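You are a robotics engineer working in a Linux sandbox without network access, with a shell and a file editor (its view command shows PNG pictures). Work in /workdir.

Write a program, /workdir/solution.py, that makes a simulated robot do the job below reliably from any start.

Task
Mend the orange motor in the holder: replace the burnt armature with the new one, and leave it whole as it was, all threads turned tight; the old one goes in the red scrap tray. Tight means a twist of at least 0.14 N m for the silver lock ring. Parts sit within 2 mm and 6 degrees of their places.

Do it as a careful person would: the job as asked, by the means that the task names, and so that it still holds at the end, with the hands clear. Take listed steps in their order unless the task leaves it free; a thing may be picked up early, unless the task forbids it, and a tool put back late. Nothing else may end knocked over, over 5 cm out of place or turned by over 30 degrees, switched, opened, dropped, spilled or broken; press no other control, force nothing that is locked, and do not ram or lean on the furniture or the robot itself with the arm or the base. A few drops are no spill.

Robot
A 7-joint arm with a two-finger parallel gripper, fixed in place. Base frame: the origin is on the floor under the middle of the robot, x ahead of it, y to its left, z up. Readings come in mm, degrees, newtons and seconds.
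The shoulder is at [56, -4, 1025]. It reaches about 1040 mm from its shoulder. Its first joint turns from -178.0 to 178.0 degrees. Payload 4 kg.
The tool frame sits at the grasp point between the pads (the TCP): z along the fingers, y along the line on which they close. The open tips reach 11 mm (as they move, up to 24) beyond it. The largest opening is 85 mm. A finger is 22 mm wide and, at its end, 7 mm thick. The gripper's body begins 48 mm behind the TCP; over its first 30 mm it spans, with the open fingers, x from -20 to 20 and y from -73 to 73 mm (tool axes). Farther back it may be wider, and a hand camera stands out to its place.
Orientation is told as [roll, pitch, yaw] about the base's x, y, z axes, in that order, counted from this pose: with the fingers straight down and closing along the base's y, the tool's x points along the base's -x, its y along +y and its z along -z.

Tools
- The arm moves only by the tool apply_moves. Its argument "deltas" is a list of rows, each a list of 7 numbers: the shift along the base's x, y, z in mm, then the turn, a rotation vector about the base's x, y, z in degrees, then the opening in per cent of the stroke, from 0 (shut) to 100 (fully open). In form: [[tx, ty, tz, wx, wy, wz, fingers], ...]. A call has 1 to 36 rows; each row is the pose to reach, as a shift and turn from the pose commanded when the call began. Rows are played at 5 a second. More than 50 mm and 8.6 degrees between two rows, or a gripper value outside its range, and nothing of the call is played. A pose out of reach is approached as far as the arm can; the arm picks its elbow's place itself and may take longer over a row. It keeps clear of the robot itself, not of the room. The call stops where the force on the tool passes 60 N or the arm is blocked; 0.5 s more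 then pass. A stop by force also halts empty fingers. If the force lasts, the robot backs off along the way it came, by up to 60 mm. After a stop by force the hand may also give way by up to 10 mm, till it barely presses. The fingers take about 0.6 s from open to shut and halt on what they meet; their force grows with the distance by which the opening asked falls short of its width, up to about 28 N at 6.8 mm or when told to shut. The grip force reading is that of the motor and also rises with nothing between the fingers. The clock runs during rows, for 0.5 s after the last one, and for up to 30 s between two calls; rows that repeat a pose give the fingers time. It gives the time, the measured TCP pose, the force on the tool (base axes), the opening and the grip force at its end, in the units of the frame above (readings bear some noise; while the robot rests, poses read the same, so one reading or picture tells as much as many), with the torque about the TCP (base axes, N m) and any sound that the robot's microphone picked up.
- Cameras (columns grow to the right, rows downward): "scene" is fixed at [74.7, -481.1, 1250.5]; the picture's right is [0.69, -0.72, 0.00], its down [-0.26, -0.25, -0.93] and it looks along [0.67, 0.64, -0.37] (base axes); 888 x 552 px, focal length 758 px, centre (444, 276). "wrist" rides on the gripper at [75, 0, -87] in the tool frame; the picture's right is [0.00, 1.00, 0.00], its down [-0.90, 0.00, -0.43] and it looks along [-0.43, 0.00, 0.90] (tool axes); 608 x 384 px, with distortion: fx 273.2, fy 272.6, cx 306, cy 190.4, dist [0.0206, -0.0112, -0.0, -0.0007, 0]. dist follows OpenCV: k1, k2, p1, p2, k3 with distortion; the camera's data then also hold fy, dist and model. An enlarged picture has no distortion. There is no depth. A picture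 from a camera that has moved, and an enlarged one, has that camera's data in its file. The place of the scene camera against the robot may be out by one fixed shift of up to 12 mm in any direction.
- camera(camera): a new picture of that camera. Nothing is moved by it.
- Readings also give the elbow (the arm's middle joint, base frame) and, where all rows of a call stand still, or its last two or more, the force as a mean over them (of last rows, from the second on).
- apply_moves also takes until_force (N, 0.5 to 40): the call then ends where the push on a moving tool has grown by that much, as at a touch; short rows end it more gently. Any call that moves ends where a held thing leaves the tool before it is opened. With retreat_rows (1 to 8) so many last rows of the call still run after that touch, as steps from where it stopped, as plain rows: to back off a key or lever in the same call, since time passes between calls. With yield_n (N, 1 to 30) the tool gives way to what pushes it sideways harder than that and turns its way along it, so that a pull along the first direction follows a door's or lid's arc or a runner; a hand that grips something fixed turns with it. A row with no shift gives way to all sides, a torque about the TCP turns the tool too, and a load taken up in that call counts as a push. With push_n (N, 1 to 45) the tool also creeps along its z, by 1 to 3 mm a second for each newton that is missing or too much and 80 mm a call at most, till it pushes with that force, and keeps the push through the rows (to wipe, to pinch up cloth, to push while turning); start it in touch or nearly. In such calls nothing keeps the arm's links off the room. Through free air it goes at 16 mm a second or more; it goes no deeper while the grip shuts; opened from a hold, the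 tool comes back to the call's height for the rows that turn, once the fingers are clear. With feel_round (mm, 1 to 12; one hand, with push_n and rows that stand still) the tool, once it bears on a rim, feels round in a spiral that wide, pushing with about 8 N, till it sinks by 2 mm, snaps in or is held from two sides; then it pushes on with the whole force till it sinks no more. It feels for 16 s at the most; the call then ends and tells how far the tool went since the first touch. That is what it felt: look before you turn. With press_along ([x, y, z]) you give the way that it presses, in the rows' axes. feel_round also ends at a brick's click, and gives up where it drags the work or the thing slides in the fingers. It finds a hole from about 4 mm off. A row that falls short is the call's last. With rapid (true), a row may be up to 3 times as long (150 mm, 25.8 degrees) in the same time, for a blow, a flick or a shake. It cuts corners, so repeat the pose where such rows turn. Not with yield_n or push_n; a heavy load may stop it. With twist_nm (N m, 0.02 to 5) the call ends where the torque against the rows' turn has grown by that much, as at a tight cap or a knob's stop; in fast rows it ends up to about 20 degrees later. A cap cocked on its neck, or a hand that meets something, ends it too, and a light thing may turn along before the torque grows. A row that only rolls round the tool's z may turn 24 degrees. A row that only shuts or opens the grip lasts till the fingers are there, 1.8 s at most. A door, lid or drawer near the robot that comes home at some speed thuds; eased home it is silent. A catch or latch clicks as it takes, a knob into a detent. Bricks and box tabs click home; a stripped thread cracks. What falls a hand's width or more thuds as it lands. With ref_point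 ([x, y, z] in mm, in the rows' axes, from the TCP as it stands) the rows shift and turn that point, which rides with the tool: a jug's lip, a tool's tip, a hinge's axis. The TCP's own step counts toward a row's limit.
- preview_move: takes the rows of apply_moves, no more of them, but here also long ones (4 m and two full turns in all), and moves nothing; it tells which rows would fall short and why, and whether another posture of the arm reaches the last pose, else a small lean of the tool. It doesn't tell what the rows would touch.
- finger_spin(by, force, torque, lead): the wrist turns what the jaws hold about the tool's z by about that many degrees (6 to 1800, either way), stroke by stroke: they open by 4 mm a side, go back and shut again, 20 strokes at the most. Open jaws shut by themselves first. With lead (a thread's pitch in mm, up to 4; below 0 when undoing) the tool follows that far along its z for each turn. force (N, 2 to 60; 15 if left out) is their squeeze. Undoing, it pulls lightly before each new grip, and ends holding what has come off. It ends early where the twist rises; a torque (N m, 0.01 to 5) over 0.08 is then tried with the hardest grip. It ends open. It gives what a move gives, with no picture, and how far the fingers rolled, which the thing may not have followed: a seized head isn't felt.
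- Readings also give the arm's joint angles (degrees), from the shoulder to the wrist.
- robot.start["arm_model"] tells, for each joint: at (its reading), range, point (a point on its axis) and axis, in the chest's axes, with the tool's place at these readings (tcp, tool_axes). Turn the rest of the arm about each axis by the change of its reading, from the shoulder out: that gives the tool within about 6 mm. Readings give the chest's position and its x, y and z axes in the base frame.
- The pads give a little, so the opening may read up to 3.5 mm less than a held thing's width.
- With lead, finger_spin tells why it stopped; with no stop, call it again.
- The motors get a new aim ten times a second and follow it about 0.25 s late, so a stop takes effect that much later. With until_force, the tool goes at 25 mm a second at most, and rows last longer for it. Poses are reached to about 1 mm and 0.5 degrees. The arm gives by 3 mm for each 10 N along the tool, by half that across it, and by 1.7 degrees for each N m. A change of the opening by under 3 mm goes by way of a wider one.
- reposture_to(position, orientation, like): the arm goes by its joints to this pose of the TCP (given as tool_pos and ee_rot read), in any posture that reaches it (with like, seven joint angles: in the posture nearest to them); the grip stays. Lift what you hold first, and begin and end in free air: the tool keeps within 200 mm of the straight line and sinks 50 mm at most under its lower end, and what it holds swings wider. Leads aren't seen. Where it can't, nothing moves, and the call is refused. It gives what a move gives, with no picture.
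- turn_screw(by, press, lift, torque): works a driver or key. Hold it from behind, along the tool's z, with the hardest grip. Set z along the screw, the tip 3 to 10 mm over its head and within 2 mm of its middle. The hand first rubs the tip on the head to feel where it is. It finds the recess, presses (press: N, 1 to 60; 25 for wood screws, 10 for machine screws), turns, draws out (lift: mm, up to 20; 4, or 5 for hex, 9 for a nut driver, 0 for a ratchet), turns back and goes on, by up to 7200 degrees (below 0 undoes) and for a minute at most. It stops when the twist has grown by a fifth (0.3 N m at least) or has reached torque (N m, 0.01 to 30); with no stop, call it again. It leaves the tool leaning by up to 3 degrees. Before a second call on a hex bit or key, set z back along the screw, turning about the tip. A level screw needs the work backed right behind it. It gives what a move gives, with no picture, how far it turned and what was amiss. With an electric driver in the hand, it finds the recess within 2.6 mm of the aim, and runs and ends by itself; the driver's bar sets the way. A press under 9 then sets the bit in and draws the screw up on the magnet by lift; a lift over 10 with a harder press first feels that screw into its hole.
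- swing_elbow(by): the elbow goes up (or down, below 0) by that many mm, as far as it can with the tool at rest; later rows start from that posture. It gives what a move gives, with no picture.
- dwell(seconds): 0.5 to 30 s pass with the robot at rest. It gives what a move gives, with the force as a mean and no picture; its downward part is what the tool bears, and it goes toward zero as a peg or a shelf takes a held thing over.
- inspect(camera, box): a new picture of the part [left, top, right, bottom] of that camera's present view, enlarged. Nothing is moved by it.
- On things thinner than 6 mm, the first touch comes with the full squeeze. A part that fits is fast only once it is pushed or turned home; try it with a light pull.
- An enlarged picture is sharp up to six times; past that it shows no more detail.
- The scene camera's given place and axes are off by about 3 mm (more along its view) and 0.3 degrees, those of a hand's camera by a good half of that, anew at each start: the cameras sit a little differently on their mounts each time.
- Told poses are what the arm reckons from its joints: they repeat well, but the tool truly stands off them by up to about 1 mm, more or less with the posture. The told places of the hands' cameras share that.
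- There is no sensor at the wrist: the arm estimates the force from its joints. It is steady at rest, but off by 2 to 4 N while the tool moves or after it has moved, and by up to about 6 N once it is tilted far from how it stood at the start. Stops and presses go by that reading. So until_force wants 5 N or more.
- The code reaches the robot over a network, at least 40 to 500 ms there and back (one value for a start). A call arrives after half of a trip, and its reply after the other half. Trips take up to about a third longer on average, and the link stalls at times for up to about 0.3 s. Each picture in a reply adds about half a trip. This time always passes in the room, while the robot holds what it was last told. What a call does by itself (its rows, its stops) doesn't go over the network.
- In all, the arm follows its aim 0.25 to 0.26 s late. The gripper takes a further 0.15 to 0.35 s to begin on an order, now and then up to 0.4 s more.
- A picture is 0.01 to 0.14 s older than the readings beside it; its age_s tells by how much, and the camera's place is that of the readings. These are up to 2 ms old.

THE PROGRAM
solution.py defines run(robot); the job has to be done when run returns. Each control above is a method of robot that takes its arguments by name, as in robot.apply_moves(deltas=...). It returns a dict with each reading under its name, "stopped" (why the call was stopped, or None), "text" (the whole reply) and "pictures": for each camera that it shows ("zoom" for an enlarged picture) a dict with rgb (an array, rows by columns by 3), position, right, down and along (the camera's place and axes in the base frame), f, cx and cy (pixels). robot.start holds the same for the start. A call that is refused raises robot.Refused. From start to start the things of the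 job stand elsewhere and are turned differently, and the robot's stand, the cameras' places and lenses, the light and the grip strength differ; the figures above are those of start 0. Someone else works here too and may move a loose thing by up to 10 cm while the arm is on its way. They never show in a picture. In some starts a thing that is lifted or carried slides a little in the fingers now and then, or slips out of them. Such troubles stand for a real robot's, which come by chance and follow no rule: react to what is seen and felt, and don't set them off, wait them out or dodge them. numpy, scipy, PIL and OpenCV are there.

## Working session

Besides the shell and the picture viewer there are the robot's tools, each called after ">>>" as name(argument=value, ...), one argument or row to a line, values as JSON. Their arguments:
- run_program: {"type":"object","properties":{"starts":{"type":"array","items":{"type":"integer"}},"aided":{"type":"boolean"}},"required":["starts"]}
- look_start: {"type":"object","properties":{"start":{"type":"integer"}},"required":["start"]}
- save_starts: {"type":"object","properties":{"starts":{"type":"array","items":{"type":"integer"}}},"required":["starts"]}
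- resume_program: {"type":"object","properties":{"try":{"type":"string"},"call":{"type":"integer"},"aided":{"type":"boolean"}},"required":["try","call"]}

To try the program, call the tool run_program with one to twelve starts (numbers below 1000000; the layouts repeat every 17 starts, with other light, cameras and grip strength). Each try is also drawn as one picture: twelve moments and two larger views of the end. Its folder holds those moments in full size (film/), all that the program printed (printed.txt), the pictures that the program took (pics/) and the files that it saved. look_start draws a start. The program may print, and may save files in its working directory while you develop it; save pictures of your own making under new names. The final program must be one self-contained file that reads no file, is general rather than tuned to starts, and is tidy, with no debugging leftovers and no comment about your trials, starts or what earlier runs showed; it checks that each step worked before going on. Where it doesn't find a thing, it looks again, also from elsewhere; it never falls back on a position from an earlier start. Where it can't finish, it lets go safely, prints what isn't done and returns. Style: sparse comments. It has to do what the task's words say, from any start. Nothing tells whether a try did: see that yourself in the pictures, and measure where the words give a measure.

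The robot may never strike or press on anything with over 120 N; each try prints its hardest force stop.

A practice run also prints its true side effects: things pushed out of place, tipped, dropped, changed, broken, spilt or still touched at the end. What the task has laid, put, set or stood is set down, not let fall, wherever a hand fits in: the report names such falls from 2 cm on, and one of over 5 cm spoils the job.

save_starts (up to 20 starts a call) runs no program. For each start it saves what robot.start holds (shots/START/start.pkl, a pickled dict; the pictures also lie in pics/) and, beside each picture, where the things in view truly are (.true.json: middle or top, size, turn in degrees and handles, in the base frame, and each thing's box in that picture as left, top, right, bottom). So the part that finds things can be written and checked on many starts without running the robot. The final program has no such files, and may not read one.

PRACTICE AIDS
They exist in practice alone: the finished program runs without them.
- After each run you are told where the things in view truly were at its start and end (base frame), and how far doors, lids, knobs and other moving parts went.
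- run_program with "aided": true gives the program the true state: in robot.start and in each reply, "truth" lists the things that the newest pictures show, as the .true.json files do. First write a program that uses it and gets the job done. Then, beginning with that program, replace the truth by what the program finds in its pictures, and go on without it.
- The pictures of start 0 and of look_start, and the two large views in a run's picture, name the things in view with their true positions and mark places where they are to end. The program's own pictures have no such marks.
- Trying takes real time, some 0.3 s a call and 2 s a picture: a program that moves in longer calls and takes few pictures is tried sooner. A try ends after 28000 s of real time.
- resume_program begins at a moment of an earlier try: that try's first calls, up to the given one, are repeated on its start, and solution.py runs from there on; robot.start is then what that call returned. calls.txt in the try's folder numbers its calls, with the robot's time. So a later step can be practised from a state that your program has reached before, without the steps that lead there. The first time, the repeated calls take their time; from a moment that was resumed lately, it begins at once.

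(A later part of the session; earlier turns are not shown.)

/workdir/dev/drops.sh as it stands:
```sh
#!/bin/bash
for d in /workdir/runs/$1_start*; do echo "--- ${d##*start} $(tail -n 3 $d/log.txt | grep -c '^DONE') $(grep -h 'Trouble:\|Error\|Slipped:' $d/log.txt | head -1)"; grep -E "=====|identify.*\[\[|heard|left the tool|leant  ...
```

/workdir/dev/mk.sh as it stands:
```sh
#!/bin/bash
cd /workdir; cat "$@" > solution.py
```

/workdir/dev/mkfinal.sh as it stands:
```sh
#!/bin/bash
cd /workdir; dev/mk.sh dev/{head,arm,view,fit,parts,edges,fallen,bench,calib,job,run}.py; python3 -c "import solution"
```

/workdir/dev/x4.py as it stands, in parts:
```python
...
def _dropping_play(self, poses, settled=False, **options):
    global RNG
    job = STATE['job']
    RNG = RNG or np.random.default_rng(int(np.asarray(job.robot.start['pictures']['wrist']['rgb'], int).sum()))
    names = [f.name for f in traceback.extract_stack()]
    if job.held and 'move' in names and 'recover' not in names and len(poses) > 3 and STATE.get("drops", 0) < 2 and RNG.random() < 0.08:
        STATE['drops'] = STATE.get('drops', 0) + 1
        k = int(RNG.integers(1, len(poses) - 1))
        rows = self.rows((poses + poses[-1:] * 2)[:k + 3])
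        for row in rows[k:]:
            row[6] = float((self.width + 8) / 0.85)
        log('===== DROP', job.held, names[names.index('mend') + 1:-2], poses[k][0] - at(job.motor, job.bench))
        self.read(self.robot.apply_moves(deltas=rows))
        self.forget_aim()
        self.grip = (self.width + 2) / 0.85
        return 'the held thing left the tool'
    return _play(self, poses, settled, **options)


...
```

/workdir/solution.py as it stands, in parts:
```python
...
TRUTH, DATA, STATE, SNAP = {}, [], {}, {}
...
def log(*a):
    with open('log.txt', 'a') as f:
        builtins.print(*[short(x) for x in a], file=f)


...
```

```bash
cd /workdir && python3 dev/events.py 058 1 | grep DONE; bash dev/mkfinal.sh && cp solution.py dev/solution_final_059.py && md5sum solution.py && wc -l solution.py && grep -c "pickle\|truth\|TRUTH\|log(" solution.py; grep -n "np.log(" solution.py | wc -l; diff dev/solution_final_052.py solution.py
```

```text
058_start121 DONE -170 -170 -170 -170 -170 -170 -170 170 170 170 170 170 170 135T 1T
058_start500 DONE -170 -170 -170 -170 -170 -170 -170 170 170 170 170 170 170 135T 1T
058_start501 DONE -170 -170 -170 -170 -170 -170 -170 170 170 170 170 170 170 146T 1T
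058_start502 DONE -170 -170 -170 -170 -170 -170 -170 170 170 170 170 170 170 135T 1T
058_start503 DONE -170 -170 -170 -170 -170 -170 -170 170 170 170 170 170 170 77T 9T
058_start504 DONE -170 -170 -170 -170 -170 -170 -170 170 170 170 170 170 170 69T 2T
058_start505 DONE -170 -170 -170 -170 -170 -170 -170 170 170 170 170 170 170 68T 9T
cdcf6f6eabb1d210fc3c3d2d72eb9e5b  solution.py
1571 solution.py
5
5
29c29
< OUT_OF_REACH = 'out of reach'
---
> OUT_OF_REACH, LOST = 'out of reach', 'left the tool'
549c549
<         # The disc looks alike from both sides, but for the towers.
---
>         # The disc looks alike from both sides, but for the towers; a steep one leans on them.
552c552,553
<         if towers != (axis @ (views[0].eye - foot) > 0):
---
>         reversed_axis = axis[2] > 0 if abs(axis[2]) < 0.6 else towers != (axis @ (views[0].eye - foot) > 0)
>         if reversed_axis:
939a941,943
>         if LOST in stopped:
>             # The fingers are known to be empty, so this stop tells of an earlier slip.
>             stopped = self.arm.go(pos, yaw, lean, **options)
944c948
<         if self.held and ('left the tool' in stopped or self.arm.width < 2.2):
---
>         if self.held and (LOST in stopped or self.arm.width < 2.2):
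1132c1136
<     def fallen_grips(self, part, foot, axis, by_core):
---
>     def fallen_grips(self, part, foot, axis, in_tray, by_core):
1139d1142
<         in_tray = self.tray and self.tray_room(foot + axis * part.height / 2) > 0
1146a1150
>             hold += 1.5 * min(hold - 4, 0) * (part is PLATE)
1156a1161,1163
>         in_tray = bool(self.tray) and self.tray_room(foot + axis * part.height / 2) > 0
>         afloat = part.lowest(foot, axis) - self.bench - TRAY_FLOOR * in_tray
>         foot = foot - UP * afloat * (abs(afloat) < 3)
1158c1165
<         best = self.best_reachable(self.fallen_grips(part, foot, axis, by_core))
---
>         best = self.best_reachable(self.fallen_grips(part, foot, axis, in_tray, by_core))
1160c1167
<             best = self.best_reachable(self.fallen_grips(part, foot, axis, not by_core))
---
>             best = self.best_reachable(self.fallen_grips(part, foot, axis, in_tray, not by_core))
1167a1175,1177
>                 if part in (PLATE, RING) and axis[2] < -0.6:
>                     # Only a light grip lets it swivel when it is rolled over.
>                     self.arm.jaws(self.arm.width - 1.5)
1190c1200
<         away, first = -at(heading(bearing(axis)), 0), np.arcsin(axis[2])
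---
>         away, first = -1.2 * at(heading(bearing(axis)), 0), np.arcsin(axis[2])
1333,1338c1343,1350
<         plans = [Plan(View(v.pic, self.mount, self.gains), self.motor, self.bench + 6, 420, 1.0) for v in self.first_views + views]
<         for view, plan in zip(views, plans[2:]):
<             light = wood_colour(view, self.motor, self.bench)[1]
<             own, known = coloured(plan.rgb, part.colour, light), cover(view, plan, self.posts()[2:], self.bench)
<             new = plan.seen & (plan.pixels[..., 1] < ABOVE_FINGERS) & changed(plan, plans[0]) & changed(plan, plans[1])
<             new &= (own | ~known & ~coloured(plan.rgb, 'wood', 0.6 * light))
---
>         views = [View(v.pic, self.mount, self.gains) for v in self.first_views + views]
>         plans = [Plan(v, self.motor, self.bench + 6, 420, 1.0) for v in views]
>         lights = [wood_colour(v, self.motor, self.bench)[1] for v in views]
>         owns = [coloured(plan.rgb, part.colour, light) for plan, light in zip(plans, lights)]
>         for view, plan, light, own in list(zip(views, plans, lights, owns))[2:]:
>             known = cover(view, plan, self.posts()[2:], self.bench)
>             new = changed(plan, plans[0]) & changed(plan, plans[1]) & (own | ~known & ~coloured(plan.rgb, 'wood', 0.6 * light))
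>             new = (new | own & ~spread(owns[0] | owns[1], 2)) & plan.seen & (plan.pixels[..., 1] < ABOVE_FINGERS)
1516c1528
<         """Works through the steps, striking each off the list as it is done."""
---
>         """Works through the steps, striking each off the list as it is done; one that fails is begun once more."""
1522c1534,1539
<             step()
---
>             try:
>                 step()
>             except Trouble:
>                 self.back_off()
>                 self.survey()
>                 step()
1537c1554
<             try:
---
>             with suppress(Trouble, Slipped):
1539,1540d1555
<             except (Trouble, Slipped):
<                 pass
1543a1559
>             self.held = None
```

>>> run_program(
  starts=[412,413,414,415,416,417,418,419,420,421,422,423],
)

```text
start 412: the program ran to its end; ended at 795 s after 295 calls; force stops 0; side effects: none; picture: runs/059_start412/film.png
truly, at the start (base frame, mm): new armature middle [594.0, -496.0, 802.0], turned -116.0 degrees; blue end bell middle [520.0, -442.0, 851.0], turned -135.0 degrees; silver lock ring middle [520.0, -442.0, 840.0], turned -135.0 degrees; red scrap tray top [339.0, -594.0, 764.0], turned -138.0 degrees; motor leaflet middle [752.0, -213.0, 893.0], turned -138.0 degrees
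truly, at the end (base frame, mm): new armature middle [520.0, -442.0, 829.0], turned -117.0 degrees; blue end bell middle [520.0, -442.0, 851.0], turned -135.0 degrees; silver lock ring middle [520.0, -442.0, 840.0], turned -156.0 degrees; burnt armature middle [348.0, -587.0, 775.0], turned 132.0 degrees; red scrap tray top [339.0, -595.0, 764.0], turned -138.0 degrees; beech block middle [596.0, -495.0, 770.0], turned -108.0 degrees; red scrap tray middle [339.0, -595.0, 772.0], turned -138.0 degrees; motor leaflet middle [752.0, -213.0, 893.0], turned -138.0 degrees; insulating tape middle [569.0, -626.0, 769.0], turned 45.0 degrees
truly, parts that move: flat parts box lid turns from 0 (shut) to 170 (open) degrees: -0 at the start, -0 to -0 on the way, -0 at the end

start 413: the program ran to its end; ended at 671 s after 276 calls; force stops 0; side effects: none; picture: runs/059_start413/film.png
truly, at the start (base frame, mm): new armature middle [658.0, -46.0, 802.0], turned -81.0 degrees; blue end bell middle [580.0, 55.0, 851.0], turned -90.0 degrees; silver lock ring middle [580.0, 55.0, 840.0], turned -90.0 degrees; red scrap tray top [560.0, -180.0, 764.0], turned -93.0 degrees; motor leaflet middle [583.0, 373.0, 893.0], turned -86.0 degrees
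truly, at the end (base frame, mm): new armature middle [580.0, 55.0, 829.0], turned -71.0 degrees; blue end bell middle [580.0, 55.0, 851.0], turned -90.0 degrees; silver lock ring middle [580.0, 55.0, 840.0], turned -103.0 degrees; burnt armature middle [562.0, -171.0, 775.0], turned 177.0 degrees; red scrap tray top [560.0, -181.0, 764.0], turned -93.0 degrees; beech block middle [658.0, -46.0, 770.0], turned -73.0 degrees; red scrap tray middle [560.0, -181.0, 772.0], turned -93.0 degrees; motor leaflet middle [583.0, 373.0, 893.0], turned -86.0 degrees; insulating tape middle [745.0, -40.0, 769.0], turned 90.0 degrees
truly, parts that move: flat parts box lid turns from 0 (shut) to 170 (open) degrees: -0 at the start, -0 to -0 on the way, -0 at the end

start 414: the program ran to its end; ended at 650 s after 277 calls; force stops 0; side effects: none; picture: runs/059_start414/film.png
truly, at the start (base frame, mm): new armature middle [631.0, -145.0, 802.0], turned -63.0 degrees; blue end bell middle [630.0, -45.0, 851.0], turned -90.0 degrees; silver lock ring middle [630.0, -45.0, 840.0], turned -90.0 degrees; red scrap tray top [610.0, -280.0, 764.0], turned -93.0 degrees; beech block middle [631.0, -145.0, 770.0], turned -55.0 degrees; red scrap tray middle [610.0, -280.0, 772.0], turned -93.0 degrees
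truly, at the end (base frame, mm): new armature middle [630.0, -45.0, 829.0], turned -53.0 degrees; blue end bell middle [630.0, -45.0, 851.0], turned -86.0 degrees; silver lock ring middle [630.0, -45.0, 840.0], turned -100.0 degrees; burnt armature middle [609.0, -277.0, 775.0], turned 177.0 degrees; red scrap tray top [610.0, -280.0, 764.0], turned -93.0 degrees; beech block middle [631.0, -145.0, 770.0], turned -55.0 degrees; red scrap tray middle [610.0, -280.0, 772.0], turned -93.0 degrees; insulating tape middle [795.0, -140.0, 769.0], turned 90.0 degrees; motor leaflet middle [618.0, 320.0, 893.0], turned -89.0 degrees
truly, parts that move: flat parts box lid turns from 0 (shut) to 170 (open) degrees: -0 at the start, -0 to -0 on the way, -0 at the end

start 415: the program ran to its end; ended at 811 s after 280 calls; force stops 0; side effects: none; picture: runs/059_start415/film.png
truly, at the start (base frame, mm): new armature middle [748.0, 34.0, 802.0], turned -115.0 degrees; blue end bell middle [680.0, 105.0, 851.0], turned -90.0 degrees; silver lock ring middle [680.0, 105.0, 840.0], turned -90.0 degrees; red scrap tray top [660.0, -130.0, 764.0], turned -93.0 degrees; red scrap tray middle [660.0, -130.0, 772.0], turned -93.0 degrees
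truly, at the end (base frame, mm): new armature middle [680.0, 105.0, 829.0], turned -107.0 degrees; blue end bell middle [680.0, 105.0, 851.0], turned -90.0 degrees; silver lock ring middle [680.0, 105.0, 840.0], turned -101.0 degrees; burnt armature middle [662.0, -127.0, 775.0], turned 177.0 degrees; red scrap tray top [660.0, -130.0, 764.0], turned -93.0 degrees; beech block middle [748.0, 34.0, 770.0], turned -107.0 degrees; red scrap tray middle [660.0, -130.0, 772.0], turned -93.0 degrees; insulating tape middle [845.0, 10.0, 769.0], turned 90.0 degrees; motor leaflet middle [674.0, 463.0, 893.0], turned -91.0 degrees
truly, parts that move: flat parts box lid turns from 0 (shut) to 170 (open) degrees: -0 at the start, -0 to -0 on the way, -0 at the end

start 416: the program ran to its end; ended at 706 s after 274 calls; force stops 0; side effects: none; picture: runs/059_start416/film.png
truly, at the start (base frame, mm): new armature middle [684.0, -71.0, 802.0], turned -70.0 degrees; blue end bell middle [630.0, 5.0, 851.0], turned -90.0 degrees; silver lock ring middle [630.0, 5.0, 840.0], turned -90.0 degrees; red scrap tray top [610.0, -230.0, 764.0], turned -93.0 degrees; beech block middle [684.0, -71.0, 770.0], turned -62.0 degrees; red scrap tray middle [610.0, -230.0, 772.0], turned -93.0 degrees; motor leaflet middle [631.0, 336.0, 893.0], turned -91.0 degrees; insulating tape middle [795.0, -90.0, 769.0], turned 90.0 degrees
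truly, at the end (base frame, mm): new armature middle [630.0, 5.0, 829.0], turned -64.0 degrees; blue end bell middle [630.0, 5.0, 851.0], turned -90.0 degrees; silver lock ring middle [630.0, 5.0, 840.0], turned -101.0 degrees; burnt armature middle [611.0, -220.0, 775.0], turned 177.0 degrees; red scrap tray top [610.0, -234.0, 764.0], turned -93.0 degrees; beech block middle [684.0, -71.0, 770.0], turned -62.0 degrees; red scrap tray middle [610.0, -234.0, 772.0], turned -93.0 degrees; motor leaflet middle [631.0, 336.0, 893.0], turned -91.0 degrees; insulating tape middle [795.0, -90.0, 769.0], turned 90.0 degrees
truly, parts that move: flat parts box lid turns from 0 (shut) to 170 (open) degrees: -0 at the start, -0 to -0 on the way, -0 at the end

start 417: the program ran to its end; ended at 671 s after 274 calls; force stops 0; side effects: none; picture: runs/059_start417/film.png
truly, at the start (base frame, mm): new armature middle [711.0, -13.0, 802.0], turned -73.0 degrees; blue end bell middle [630.0, 5.0, 851.0], turned -90.0 degrees; silver lock ring middle [630.0, 5.0, 840.0], turned -90.0 degrees; red scrap tray top [610.0, -230.0, 764.0], turned -93.0 degrees
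truly, at the end (base frame, mm): new armature middle [630.0, 5.0, 829.0], turned -75.0 degrees; blue end bell middle [630.0, 5.0, 851.0], turned -91.0 degrees; silver lock ring middle [630.0, 5.0, 840.0], turned -111.0 degrees; burnt armature middle [611.0, -223.0, 775.0], turned 178.0 degrees; red scrap tray top [610.0, -233.0, 764.0], turned -93.0 degrees; beech block middle [711.0, -13.0, 770.0], turned -65.0 degrees; red scrap tray middle [610.0, -233.0, 772.0], turned -93.0 degrees; insulating tape middle [795.0, -90.0, 769.0], turned 90.0 degrees
truly, parts that move: flat parts box lid turns from 0 (shut) to 170 (open) degrees: -0 at the start, -0 to -0 on the way, -0 at the end

start 418: the program ran to its end; ended at 741 s after 293 calls; force stops 0; side effects: none; picture: runs/059_start418/film.png
truly, at the start (base frame, mm): new armature middle [441.0, -504.0, 802.0], turned -109.0 degrees; blue end bell middle [378.0, -442.0, 851.0], turned -135.0 degrees; silver lock ring middle [378.0, -442.0, 840.0], turned -135.0 degrees; red scrap tray top [198.0, -594.0, 764.0], turned -138.0 degrees; beech block middle [441.0, -504.0, 770.0], turned -101.0 degrees; red scrap tray middle [198.0, -594.0, 772.0], turned -138.0 degrees; insulating tape middle [428.0, -626.0, 769.0], turned 45.0 degrees
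truly, at the end (base frame, mm): new armature middle [378.0, -442.0, 829.0], turned -109.0 degrees; blue end bell middle [378.0, -442.0, 851.0], turned -136.0 degrees; silver lock ring middle [378.0, -442.0, 840.0], turned -151.0 degrees; burnt armature middle [202.0, -590.0, 775.0], turned 132.0 degrees; red scrap tray top [198.0, -594.0, 764.0], turned -138.0 degrees; beech block middle [441.0, -504.0, 770.0], turned -101.0 degrees; red scrap tray middle [198.0, -594.0, 772.0], turned -138.0 degrees; insulating tape middle [428.0, -626.0, 769.0], turned 45.0 degrees; motor leaflet middle [655.0, -164.0, 893.0], turned -135.0 degrees
truly, parts that move: flat parts box lid turns from 0 (shut) to 170 (open) degrees: -0 at the start, -0 to -0 on the way, -0 at the end

start 419: the program ran to its end; ended at 759 s after 277 calls; force stops 0; side effects: none; picture: runs/059_start419/film.png
truly, at the start (base frame, mm): new armature middle [731.0, -75.0, 802.0], turned -83.0 degrees; blue end bell middle [680.0, 5.0, 851.0], turned -90.0 degrees; silver lock ring middle [680.0, 5.0, 840.0], turned -90.0 degrees; red scrap tray top [660.0, -230.0, 764.0], turned -93.0 degrees
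truly, at the end (base frame, mm): new armature middle [680.0, 5.0, 829.0], turned -76.0 degrees; blue end bell middle [680.0, 5.0, 851.0], turned -90.0 degrees; silver lock ring middle [680.0, 5.0, 840.0], turned 2.0 degrees; burnt armature middle [661.0, -219.0, 775.0], turned 176.0 degrees; red scrap tray top [660.0, -231.0, 764.0], turned -93.0 degrees; beech block middle [731.0, -75.0, 770.0], turned -75.0 degrees; red scrap tray middle [660.0, -231.0, 772.0], turned -93.0 degrees; insulating tape middle [845.0, -90.0, 769.0], turned 90.0 degrees
truly, parts that move: flat parts box lid turns from 0 (shut) to 170 (open) degrees: -0 at the start, -0 to -0 on the way, -0 at the end

start 420: the program ran to its end; ended at 649 s after 277 calls; force stops 0; side effects: none; picture: runs/059_start420/film.png
truly, at the start (base frame, mm): new armature middle [571.0, -64.0, 802.0], turned -123.0 degrees; blue end bell middle [630.0, 5.0, 851.0], turned -90.0 degrees; silver lock ring middle [630.0, 5.0, 840.0], turned -90.0 degrees; red scrap tray top [610.0, -230.0, 764.0], turned -93.0 degrees; beech block middle [571.0, -64.0, 770.0], turned -115.0 degrees; red scrap tray middle [610.0, -230.0, 772.0], turned -93.0 degrees
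truly, at the end (base frame, mm): new armature middle [630.0, 5.0, 829.0], turned -115.0 degrees; blue end bell middle [630.0, 5.0, 851.0], turned -89.0 degrees; silver lock ring middle [630.0, 5.0, 840.0], turned -99.0 degrees; burnt armature middle [611.0, -221.0, 775.0], turned 177.0 degrees; red scrap tray top [610.0, -230.0, 764.0], turned -93.0 degrees; beech block middle [571.0, -64.0, 770.0], turned -115.0 degrees; red scrap tray middle [610.0, -230.0, 772.0], turned -93.0 degrees; insulating tape middle [795.0, -90.0, 769.0], turned 90.0 degrees; motor leaflet middle [633.0, 366.0, 893.0], turned -91.0 degrees
truly, parts that move: flat parts box lid turns from 0 (shut) to 170 (open) degrees: -0 at the start, -0 to -0 on the way, -0 at the end

start 421: the program ran to its end; ended at 689 s after 285 calls; force stops 0; side effects: none; picture: runs/059_start421/film.png
truly, at the start (base frame, mm): new armature middle [571.0, 348.0, 802.0], turned -76.0 degrees; blue end bell middle [548.0, 484.0, 851.0], turned -45.0 degrees; silver lock ring middle [548.0, 484.0, 840.0], turned -45.0 degrees; red scrap tray top [700.0, 304.0, 764.0], turned -48.0 degrees; beech block middle [571.0, 348.0, 770.0], turned -68.0 degrees; red scrap tray middle [700.0, 304.0, 772.0], turned -48.0 degrees
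truly, at the end (base frame, mm): new armature middle [548.0, 484.0, 829.0], turned -65.0 degrees; blue end bell middle [548.0, 485.0, 851.0], turned -45.0 degrees; silver lock ring middle [548.0, 484.0, 840.0], turned -58.0 degrees; burnt armature middle [691.0, 310.0, 775.0], turned -139.0 degrees; red scrap tray top [701.0, 304.0, 764.0], turned -48.0 degrees; beech block middle [571.0, 348.0, 770.0], turned -68.0 degrees; red scrap tray middle [701.0, 304.0, 772.0], turned -48.0 degrees; motor leaflet middle [308.0, 718.0, 893.0], turned -46.0 degrees; insulating tape middle [732.0, 534.0, 769.0], turned 135.0 degrees
truly, parts that move: flat parts box lid turns from 0 (shut) to 170 (open) degrees: -0 at the start, -0 to -0 on the way, -0 at the end

start 422: the program ran to its end; ended at 708 s after 274 calls; force stops 0; side effects: none; picture: runs/059_start422/film.png
truly, at the start (base frame, mm): new armature middle [663.0, -37.0, 802.0], turned -69.0 degrees; blue end bell middle [580.0, 5.0, 851.0], turned -90.0 degrees; silver lock ring middle [580.0, 5.0, 840.0], turned -90.0 degrees; red scrap tray top [560.0, -230.0, 764.0], turned -93.0 degrees; red scrap tray middle [560.0, -230.0, 772.0], turned -93.0 degrees; beech block middle [663.0, -37.0, 770.0], turned -61.0 degrees
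truly, at the end (base frame, mm): new armature middle [580.0, 5.0, 829.0], turned -67.0 degrees; blue end bell middle [580.0, 5.0, 851.0], turned -90.0 degrees; silver lock ring middle [580.0, 5.0, 840.0], turned 1.0 degrees; burnt armature middle [561.0, -222.0, 775.0], turned 178.0 degrees; red scrap tray top [560.0, -232.0, 764.0], turned -93.0 degrees; beech block middle [663.0, -37.0, 770.0], turned -61.0 degrees; red scrap tray middle [560.0, -232.0, 772.0], turned -93.0 degrees; insulating tape middle [745.0, -90.0, 769.0], turned 90.0 degrees; motor leaflet middle [583.0, 373.0, 893.0], turned -93.0 degrees
truly, parts that move: flat parts box lid turns from 0 (shut) to 170 (open) degrees: -0 at the start, -0 to -0 on the way, -0 at the end

start 423: the program ran to its end; ended at 736 s after 273 calls; force stops 0; side effects: none; picture: runs/059_start423/film.png
truly, at the start (base frame, mm): new armature middle [778.0, 32.0, 802.0], turned -87.0 degrees; blue end bell middle [730.0, 105.0, 851.0], turned -90.0 degrees; silver lock ring middle [730.0, 105.0, 840.0], turned -90.0 degrees; red scrap tray top [710.0, -130.0, 764.0], turned -93.0 degrees; red scrap tray middle [710.0, -130.0, 772.0], turned -93.0 degrees; beech block middle [778.0, 32.0, 770.0], turned -79.0 degrees
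truly, at the end (base frame, mm): new armature middle [730.0, 105.0, 829.0], turned -81.0 degrees; blue end bell middle [730.0, 105.0, 851.0], turned -90.0 degrees; silver lock ring middle [730.0, 105.0, 840.0], turned -103.0 degrees; burnt armature middle [713.0, -118.0, 775.0], turned 175.0 degrees; red scrap tray top [710.0, -131.0, 764.0], turned -93.0 degrees; beech block middle [778.0, 32.0, 770.0], turned -79.0 degrees; red scrap tray middle [710.0, -131.0, 772.0], turned -93.0 degrees; insulating tape middle [895.0, 10.0, 769.0], turned 90.0 degrees
truly, parts that move: flat parts box lid turns from 0 (shut) to 170 (open) degrees: -0 at the start, -0 to -0 on the way, -0 at the end
```

```bash
cd /workdir; for r in 058_start504 058_start505 058_start502; do echo == $r; grep "lock ring" runs/$r/log.txt | grep -v "^   >" | tail -24 | sed -e 's/apply_moves//' -e 's/ F=\[[^,]*, [^,]*, \([^]]*\)\]/ Fz=\1/' -e 's/ q=\[[^]]*\]//' -e 's/ t=[0-9.]*//' -e 's/<[a-z_<]*//' -e 's/\[lock ring\]//' -e 's/, /,/g' | cut -c1-250 | grep -v "inspect\|camera"; done
```

```text
== 058_start504
279  stroke  pos=[679.9,2.8,858.2] rot=[0.3,-0.1,-166.7] Fz=1.7 w=64.9
280  stroke  pos=[679.8,3.2,858.0] rot=[0.3,-0.2,-159.1] Fz=1.8 w=64.9
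281 finger_spin stroke  pos=[680.0,4.2,857.8] rot=[0.0,0.3,30.7] Fz=2.6 w=64.9 !! fingers rolled: 170.0 | strokes: 2
282  stroke  pos=[679.8,2.4,857.9] rot=[0.1,-0.2,-166.6] Fz=0.6 w=64.9
283  stroke  pos=[679.8,2.8,858.1] rot=[0.1,-0.2,-159.3] Fz=2.9 w=64.9
284 finger_spin stroke  pos=[680.1,4.2,857.6] rot=[0.0,-0.2,30.8] Fz=0.9 w=64.9 !! fingers rolled: 170.0 | strokes: 2
285  stroke  pos=[680.7,2.9,858.4] rot=[0.3,0.1,-166.8] Fz=0.2 w=64.9
286  stroke  pos=[680.3,3.2,858.1] rot=[0.3,0.1,-159.6] Fz=0.6 w=64.9
287 finger_spin stroke  pos=[679.5,3.9,858.1] rot=[-0.2,-0.1,30.5] Fz=1.7 w=64.9 !! fingers rolled: 170.0 | strokes: 2
288  stroke  pos=[679.9,2.6,857.8] rot=[0.1,-0.2,-166.7] Fz=2.7 w=64.9
289  stroke  pos=[679.9,2.9,858.0] rot=[0.1,-0.2,-159.5] Fz=4.5 w=64.9
290 finger_spin stroke  pos=[680.2,4.2,857.7] rot=[0.1,0.0,30.9] Fz=1.3 w=64.9 !! fingers rolled: 170.0 | strokes: 2
291  stroke  pos=[680.0,3.4,858.1] rot=[0.2,0.1,-167.0] Fz=1.5 w=64.9
292  stroke  pos=[679.6,3.3,858.0] rot=[0.2,0.1,-159.4] Fz=0.3 w=64.9
293 finger_spin stroke  pos=[679.7,4.0,857.7] rot=[-0.3,0.2,125.3] Fz=2.3 w=65.1 !! fingers rolled: 69.0 | strokes: 3 | stopped: the twist at the wrist rose to the torque asked for
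294  stroke  pos=[679.4,3.2,858.0] rot=[0.0,0.1,-159.5] Fz=1.9 w=64.9
295 finger_spin stroke  pos=[679.6,4.1,858.5] rot=[0.0,0.1,-168.7] Fz=3.0 w=64.9 !! fingers rolled: 2.0 | strokes: 2 | stopped: the twist at the wrist rose to the torque asked for
296  rise  pos=[679.9,3.5,915.5] rot=[0.0,0.2,-168.7] Fz=-0.4 w=68.1
297  travel  pos=[679.9,3.4,915.3] rot=[0.0,0.1,-179.4] Fz=0.2 w=60.0
298  travel  pos=[679.3,2.8,894.8] rot=[0.0,0.1,-179.4] Fz=1.9 w=60.0
300  rise  pos=[679.9,3.5,915.5] rot=[0.0,0.2,-179.4] Fz=-1.7 w=60.0
301  travel  pos=[549.3,1.9,1052.0] rot=[0.2,24.9,-179.3] Fz=0.4 w=84.9
== 058_start505
305  stroke  pos=[630.0,4.1,858.5] rot=[0.1,-0.1,-166.5] Fz=0.9 w=65.2
306  stroke  pos=[630.0,4.4,858.3] rot=[0.1,-0.1,-159.2] Fz=-0.1 w=65.2
307 finger_spin stroke  pos=[629.9,4.7,858.1] rot=[-0.1,-0.1,30.8] Fz=0.1 w=64.8 !! fingers rolled: 170.0 | strokes: 2
308  stroke  pos=[630.0,4.1,857.9] rot=[0.3,0.0,-166.5] Fz=-0.2 w=64.8
309  stroke  pos=[630.4,4.3,858.4] rot=[0.3,0.1,-159.1] Fz=0.3 w=64.8
310 finger_spin stroke  pos=[629.9,4.5,858.1] rot=[-0.1,0.1,30.7] Fz=-0.1 w=65.2 !! fingers rolled: 170.0 | strokes: 2
311  stroke  pos=[629.9,4.6,857.6] rot=[0.0,-0.4,-166.3] Fz=0.6 w=65.2
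312  stroke  pos=[630.0,4.2,858.2] rot=[0.0,-0.4,-159.1] Fz=0.7 w=65.2
313 finger_spin stroke  pos=[630.5,4.8,857.7] rot=[0.0,0.2,30.9] Fz=0.7 w=65.2 !! fingers rolled: 170.0 | strokes: 2
314  stroke  pos=[630.0,4.4,857.8] rot=[0.3,0.0,-166.3] Fz=1.5 w=65.2
315  stroke  pos=[629.8,3.8,858.3] rot=[0.3,0.0,-159.0] Fz=0.0 w=65.2
316 finger_spin stroke  pos=[630.4,5.1,858.5] rot=[0.0,0.0,31.0] Fz=0.4 w=64.8 !! fingers rolled: 170.0 | strokes: 2
317  stroke  pos=[630.3,3.8,858.5] rot=[-0.1,-0.1,-166.6] Fz=-0.2 w=64.8
318  stroke  pos=[630.3,3.5,858.3] rot=[-0.1,-0.1,-159.4] Fz=-0.1 w=64.8
319 finger_spin stroke  pos=[630.3,4.4,858.5] rot=[-0.3,0.0,129.2] Fz=0.2 w=66.0 !! fingers rolled: 68.0 | strokes: 3 | stopped: the twist at the wrist rose to the torque asked for
320  stroke  pos=[630.1,4.8,857.7] rot=[0.1,0.0,-159.1] Fz=0.6 w=64.0
321 finger_spin stroke  pos=[630.2,4.8,858.8] rot=[-0.1,0.0,-172.2] Fz=1.5 w=66.0 !! fingers rolled: 9.0 | strokes: 2 | stopped: the twist at the wrist rose to the torque asked for
322  rise  pos=[630.5,4.6,915.2] rot=[-0.1,0.1,-172.2] Fz=-0.1 w=68.0
323  travel  pos=[630.5,4.2,914.7] rot=[0.0,0.1,-179.1] Fz=0.4 w=60.0
324  travel  pos=[630.1,4.3,895.0] rot=[0.0,0.1,-179.1] Fz=1.9 w=60.0
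326  rise  pos=[629.7,4.4,915.8] rot=[0.0,0.1,-179.1] Fz=-0.1 w=60.0
327  travel  pos=[499.8,2.4,1051.2] rot=[0.1,25.1,-179.1] Fz=1.0 w=85.2
== 058_start502
268  stroke  pos=[629.7,5.2,858.4] rot=[-0.1,-0.2,-166.2] Fz=0.3 w=65.3
269  stroke  pos=[629.8,5.3,858.8] rot=[-0.1,-0.2,-159.1] Fz=0.2 w=65.3
270 finger_spin stroke  pos=[629.4,5.4,858.3] rot=[-0.1,-0.1,31.1] Fz=0.0 w=64.7 !! fingers rolled: 170.0 | strokes: 2
271  stroke  pos=[630.6,4.9,858.7] rot=[0.2,0.1,-166.6] Fz=1.0 w=64.7
272  stroke  pos=[630.5,5.3,858.9] rot=[0.2,0.1,-159.4] Fz=-0.7 w=64.7
273 finger_spin stroke  pos=[628.9,5.1,858.4] rot=[0.1,0.0,30.9] Fz=-0.2 w=64.7 !! fingers rolled: 170.0 | strokes: 2
274  stroke  pos=[631.1,5.3,858.7] rot=[0.0,-0.1,-166.4] Fz=0.5 w=64.7
275  stroke  pos=[630.9,5.7,858.4] rot=[-0.1,-0.2,-159.2] Fz=0.3 w=64.7
276 finger_spin stroke  pos=[628.5,4.9,858.0] rot=[0.0,0.0,30.9] Fz=0.8 w=65.3 !! fingers rolled: 170.0 | strokes: 2
277  stroke  pos=[630.5,5.3,858.5] rot=[0.3,0.0,-166.3] Fz=0.1 w=65.3
278  stroke  pos=[630.0,5.8,858.4] rot=[0.3,0.0,-159.3] Fz=-0.4 w=65.3
279 finger_spin stroke  pos=[629.3,5.3,857.9] rot=[-0.1,0.1,31.0] Fz=0.8 w=64.7 !! fingers rolled: 170.0 | strokes: 2
280  stroke  pos=[630.9,5.2,858.9] rot=[0.1,0.0,-166.5] Fz=-0.1 w=64.7
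281  stroke  pos=[631.1,5.5,859.1] rot=[0.1,0.0,-159.2] Fz=-1.1 w=64.7
282 finger_spin stroke  pos=[629.7,5.6,858.8] rot=[0.1,-0.2,102.0] Fz=-0.3 w=64.7 !! fingers rolled: 135.0 | strokes: 3 | stopped: the twist at the wrist rose to the torque asked for
283  stroke  pos=[630.2,5.1,859.0] rot=[0.2,-0.1,-159.2] Fz=0.8 w=64.7
284 finger_spin stroke  pos=[630.2,5.8,859.3] rot=[0.2,-0.1,-161.5] Fz=-0.8 w=64.7 !! fingers rolled: 1.0 | strokes: 2 | stopped: the twist at the wrist rose to the torque asked for
285  rise  pos=[630.2,5.9,915.5] rot=[0.2,-0.1,-161.5] Fz=-2.0 w=68.0
286  travel  pos=[629.6,4.9,915.2] rot=[-0.1,0.2,-179.1] Fz=-1.2 w=60.1
287  travel  pos=[630.3,5.6,895.1] rot=[-0.1,0.2,-179.1] Fz=-0.2 w=60.1
289  rise  pos=[630.6,5.8,915.6] rot=[0.2,-0.1,-179.1] Fz=-0.5 w=60.1
290  travel  pos=[500.7,3.6,1051.9] rot=[0.3,24.8,-179.0] Fz=-1.1 w=84.8
```

```bash
cd /workdir; md5sum solution.py dev/solution_final_059.py; ls; ls dev | head -100; grep -n "def tighten_ring" -A75 dev/job.py
```

```text
cdcf6f6eabb1d210fc3c3d2d72eb9e5b  solution.py
cdcf6f6eabb1d210fc3c3d2d72eb9e5b  dev/solution_final_059.py
dev
pics
runs
s_a.png
s_b.png
s_w.png
shots
solution.py
start0
survey.py
v.png
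v1.png
v2.png
arm.py
base.py
bench.py
calib.py
data.py
dbg.py
drops.sh
e1.py
e10.py
e2.py
e3.py
e4.py
e5.py
e6.py
e7.py
e8.py
e9.py
edges.py
events.py
fallen.py
fit.py
h.py
head.py
heads.py
job.py
job_018.py
job_029.py
job_032.py
job_043.py
job_050.py
job_052.py
job_053.py
job_057.py
job_aided_old.py
lg.sh
lg2.sh
lg3.sh
mk.sh
mkdev.sh
mkfinal.sh
parts.py
ps.py
r.py
r2.py
run.py
sheet.py
slides.py
solution_devbuild_042.py
solution_final_043.py
solution_final_050.py
solution_final_052.py
solution_final_059.py
stub.py
t_304.py
t_abs.py
t_absent.py
t_cal.py
t_clue.py
t_fallen.py
t_fit.py
t_geo.py
t_held.py
t_ident.py
t_ins.py
t_map.py
t_maps.py
t_one.py
t_rim.py
t_rotor.py
t_scene.py
t_sp.py
t_spot.py
t_spot2.py
t_sq.py
t_surv.py
t_yaw.py
t_yaw2.py
t_z.py
view.py
x1.py
x2.py
x3.py
x4.py
x5.py
x6.py
x7.py
761:    def tighten_ring(self):
762-        """Turns the ring till it stops at twice the twist asked for, and stops there again."""
763-        stops = 0
764-        for _ in range(16):
765-            tight = 'torque' in self.stroke(60 if stops else 170, torque=0.3)
766-            stops += tight
767-            if stops > 1 and tight and abs(self.arm.r['fingers rolled']) < 15:
768-                break
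769-        self.arm.grip = 80.0
770-        self.rise(6.0)
771-        rise = self.see_in_motor(RING)
772-        if not stops or rise is None or rise > 2.2:
773-            raise Trouble('the lock ring does not turn tight')
774-
775-    def mend(self, todo):
776-        """Works through the steps, striking each off the list as it is done; one that fails is begun once more."""
777-        self.find_motor()
778-        self.survey()
779-        self.calibrate()
780-        while todo:
781-            _, step = todo[0]
782-            try:
783-                step()
784-            except Trouble:
785-                self.back_off()
786-                self.survey()
787-                step()
788-            todo.pop(0)
789-        self.overlook(self.motor)
790-
791-    def steps(self):
792-        return ([('undo the lock ring', self.undo_ring)]
793-                + [(f'take off the {p.name}', partial(self.remove, p)) for p in (RING, BELL, SPACER, PLATE)]
794-                + [('put the burnt armature in the tray', self.discard)]
795-                + [(f'fit the {p.name}', partial(self.install, p)) for p in (NEW, PLATE, SPACER, BELL, RING)]
796-                + [('tighten the lock ring', self.tighten_ring)])
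797-
798-    def back_off(self):
799-        """Sets down whatever is held, on the bench, and lifts the hand clear."""
800-        arm = self.arm
801-        if self.held:
802-            with suppress(Trouble, Slipped):
803-                self.park()
804-        if self.held:
805-            arm.go(at(arm.aim, self.bench + 15), step=4.0, hold=0, until_force=6)
806-            arm.jaws(arm.width + 14)
807-            self.held = None
808-        arm.go(at(arm.aim, max(arm.aim[2], self.bench + 170)), step=10.0)
```

```bash
cd /workdir; cat dev/lg.sh; cat dev/h.py; cat dev/r2.py; cat dev/mkdev.sh; ls -d */ | head -30; ls tries 2>/dev/null | tail -40
```

```text
#!/bin/bash
# lg.sh RUN FROM TO : compact log
sed -e 's/apply_moves/mv/' -e 's/ t=[0-9.]*//' -e 's/\(mv\|camera\|inspect\|preview_move\) \([a-z_]*\(<[a-z_]*\)\?\)[a-z_<]*/\2/' -e 's/ F=\[[^,]*, [^,]*, \([^]]*\)\]/ Fz=\1/' -e 's/, /,/g' -e 's/out of reach,approached as far as the arm can/OOR/' /workdir/runs/$1/log.txt | grep -v 'every row is in reach' | awk -v a=${2:-0} -v b=${3:-9999} '/^[0-9]/{n=$1} n>=a&&n<=b' | cut -c1-${4:-200}


def restore(job, run, n):
    snap = pickle.load(open(f'/workdir/runs/{run}/snap.pkl', 'rb'))[n]
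    for k in ('motor', 'bench', 'mount', 'gains', 'tray', 'foot', 'axis', 'plate_turn', 'plate_heading'):
        setattr(job, k, snap[k])
    job.block = snap.get('block')
    job.held = PARTS.get(snap['held'])
    job.places = {PARTS[k]: v for k, v in snap['places'].items()}
    job.arm.grip = snap['grip']
    views = []
    for d in pickle.load(open(f'/workdir/runs/{run}/data.pkl', 'rb')):
        if d['where'].startswith('overlook<survey') and d['n'] <= n:
            views.append(View(dict(d['pic'], rgb=cv2.imdecode(d['pic']['rgb'], 1)), job.mount, job.gains))
    job.first_views, job.map = views[:2], BenchMap(views[-2:], job.motor, job.bench)
    job.note_places()
    todo = STATE['todo']
    del todo[:len(todo) - snap['todo']]


def settle(job, part, near=None):
    for _ in range(2):
        try:
            return job.recover(part, near)
        except Slipped:
            near = None


def dev_main(job, todo):
    global TRIES
    TRIES = 2
    restore(job, '053_start230', 194)
    settle(job, PLATE, np.array([574.0, 137.0]))
    report(job, PLATE, 'first')
    for k in range(2):
        try:
            spill(job, RING, -47.0, 62.0, 5.0)
        except (Slipped, AssertionError, TypeError) as e:
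            log('===== spill failed', repr(e))
            job.places.pop(RING, None)
        report(job, RING, 'dropped')
        settle(job, RING, np.array(TRUTH[RING.name]['centre'][:2]))
        report(job, RING, 'recovered')
#!/bin/bash
cd /workdir; dev/mk.sh dev/{head,arm,view,fit,parts,edges,fallen,bench,calib,job,dbg}.py "$@"; python3 -c "import solution"
dev/
pics/
runs/
shots/
start0/
```

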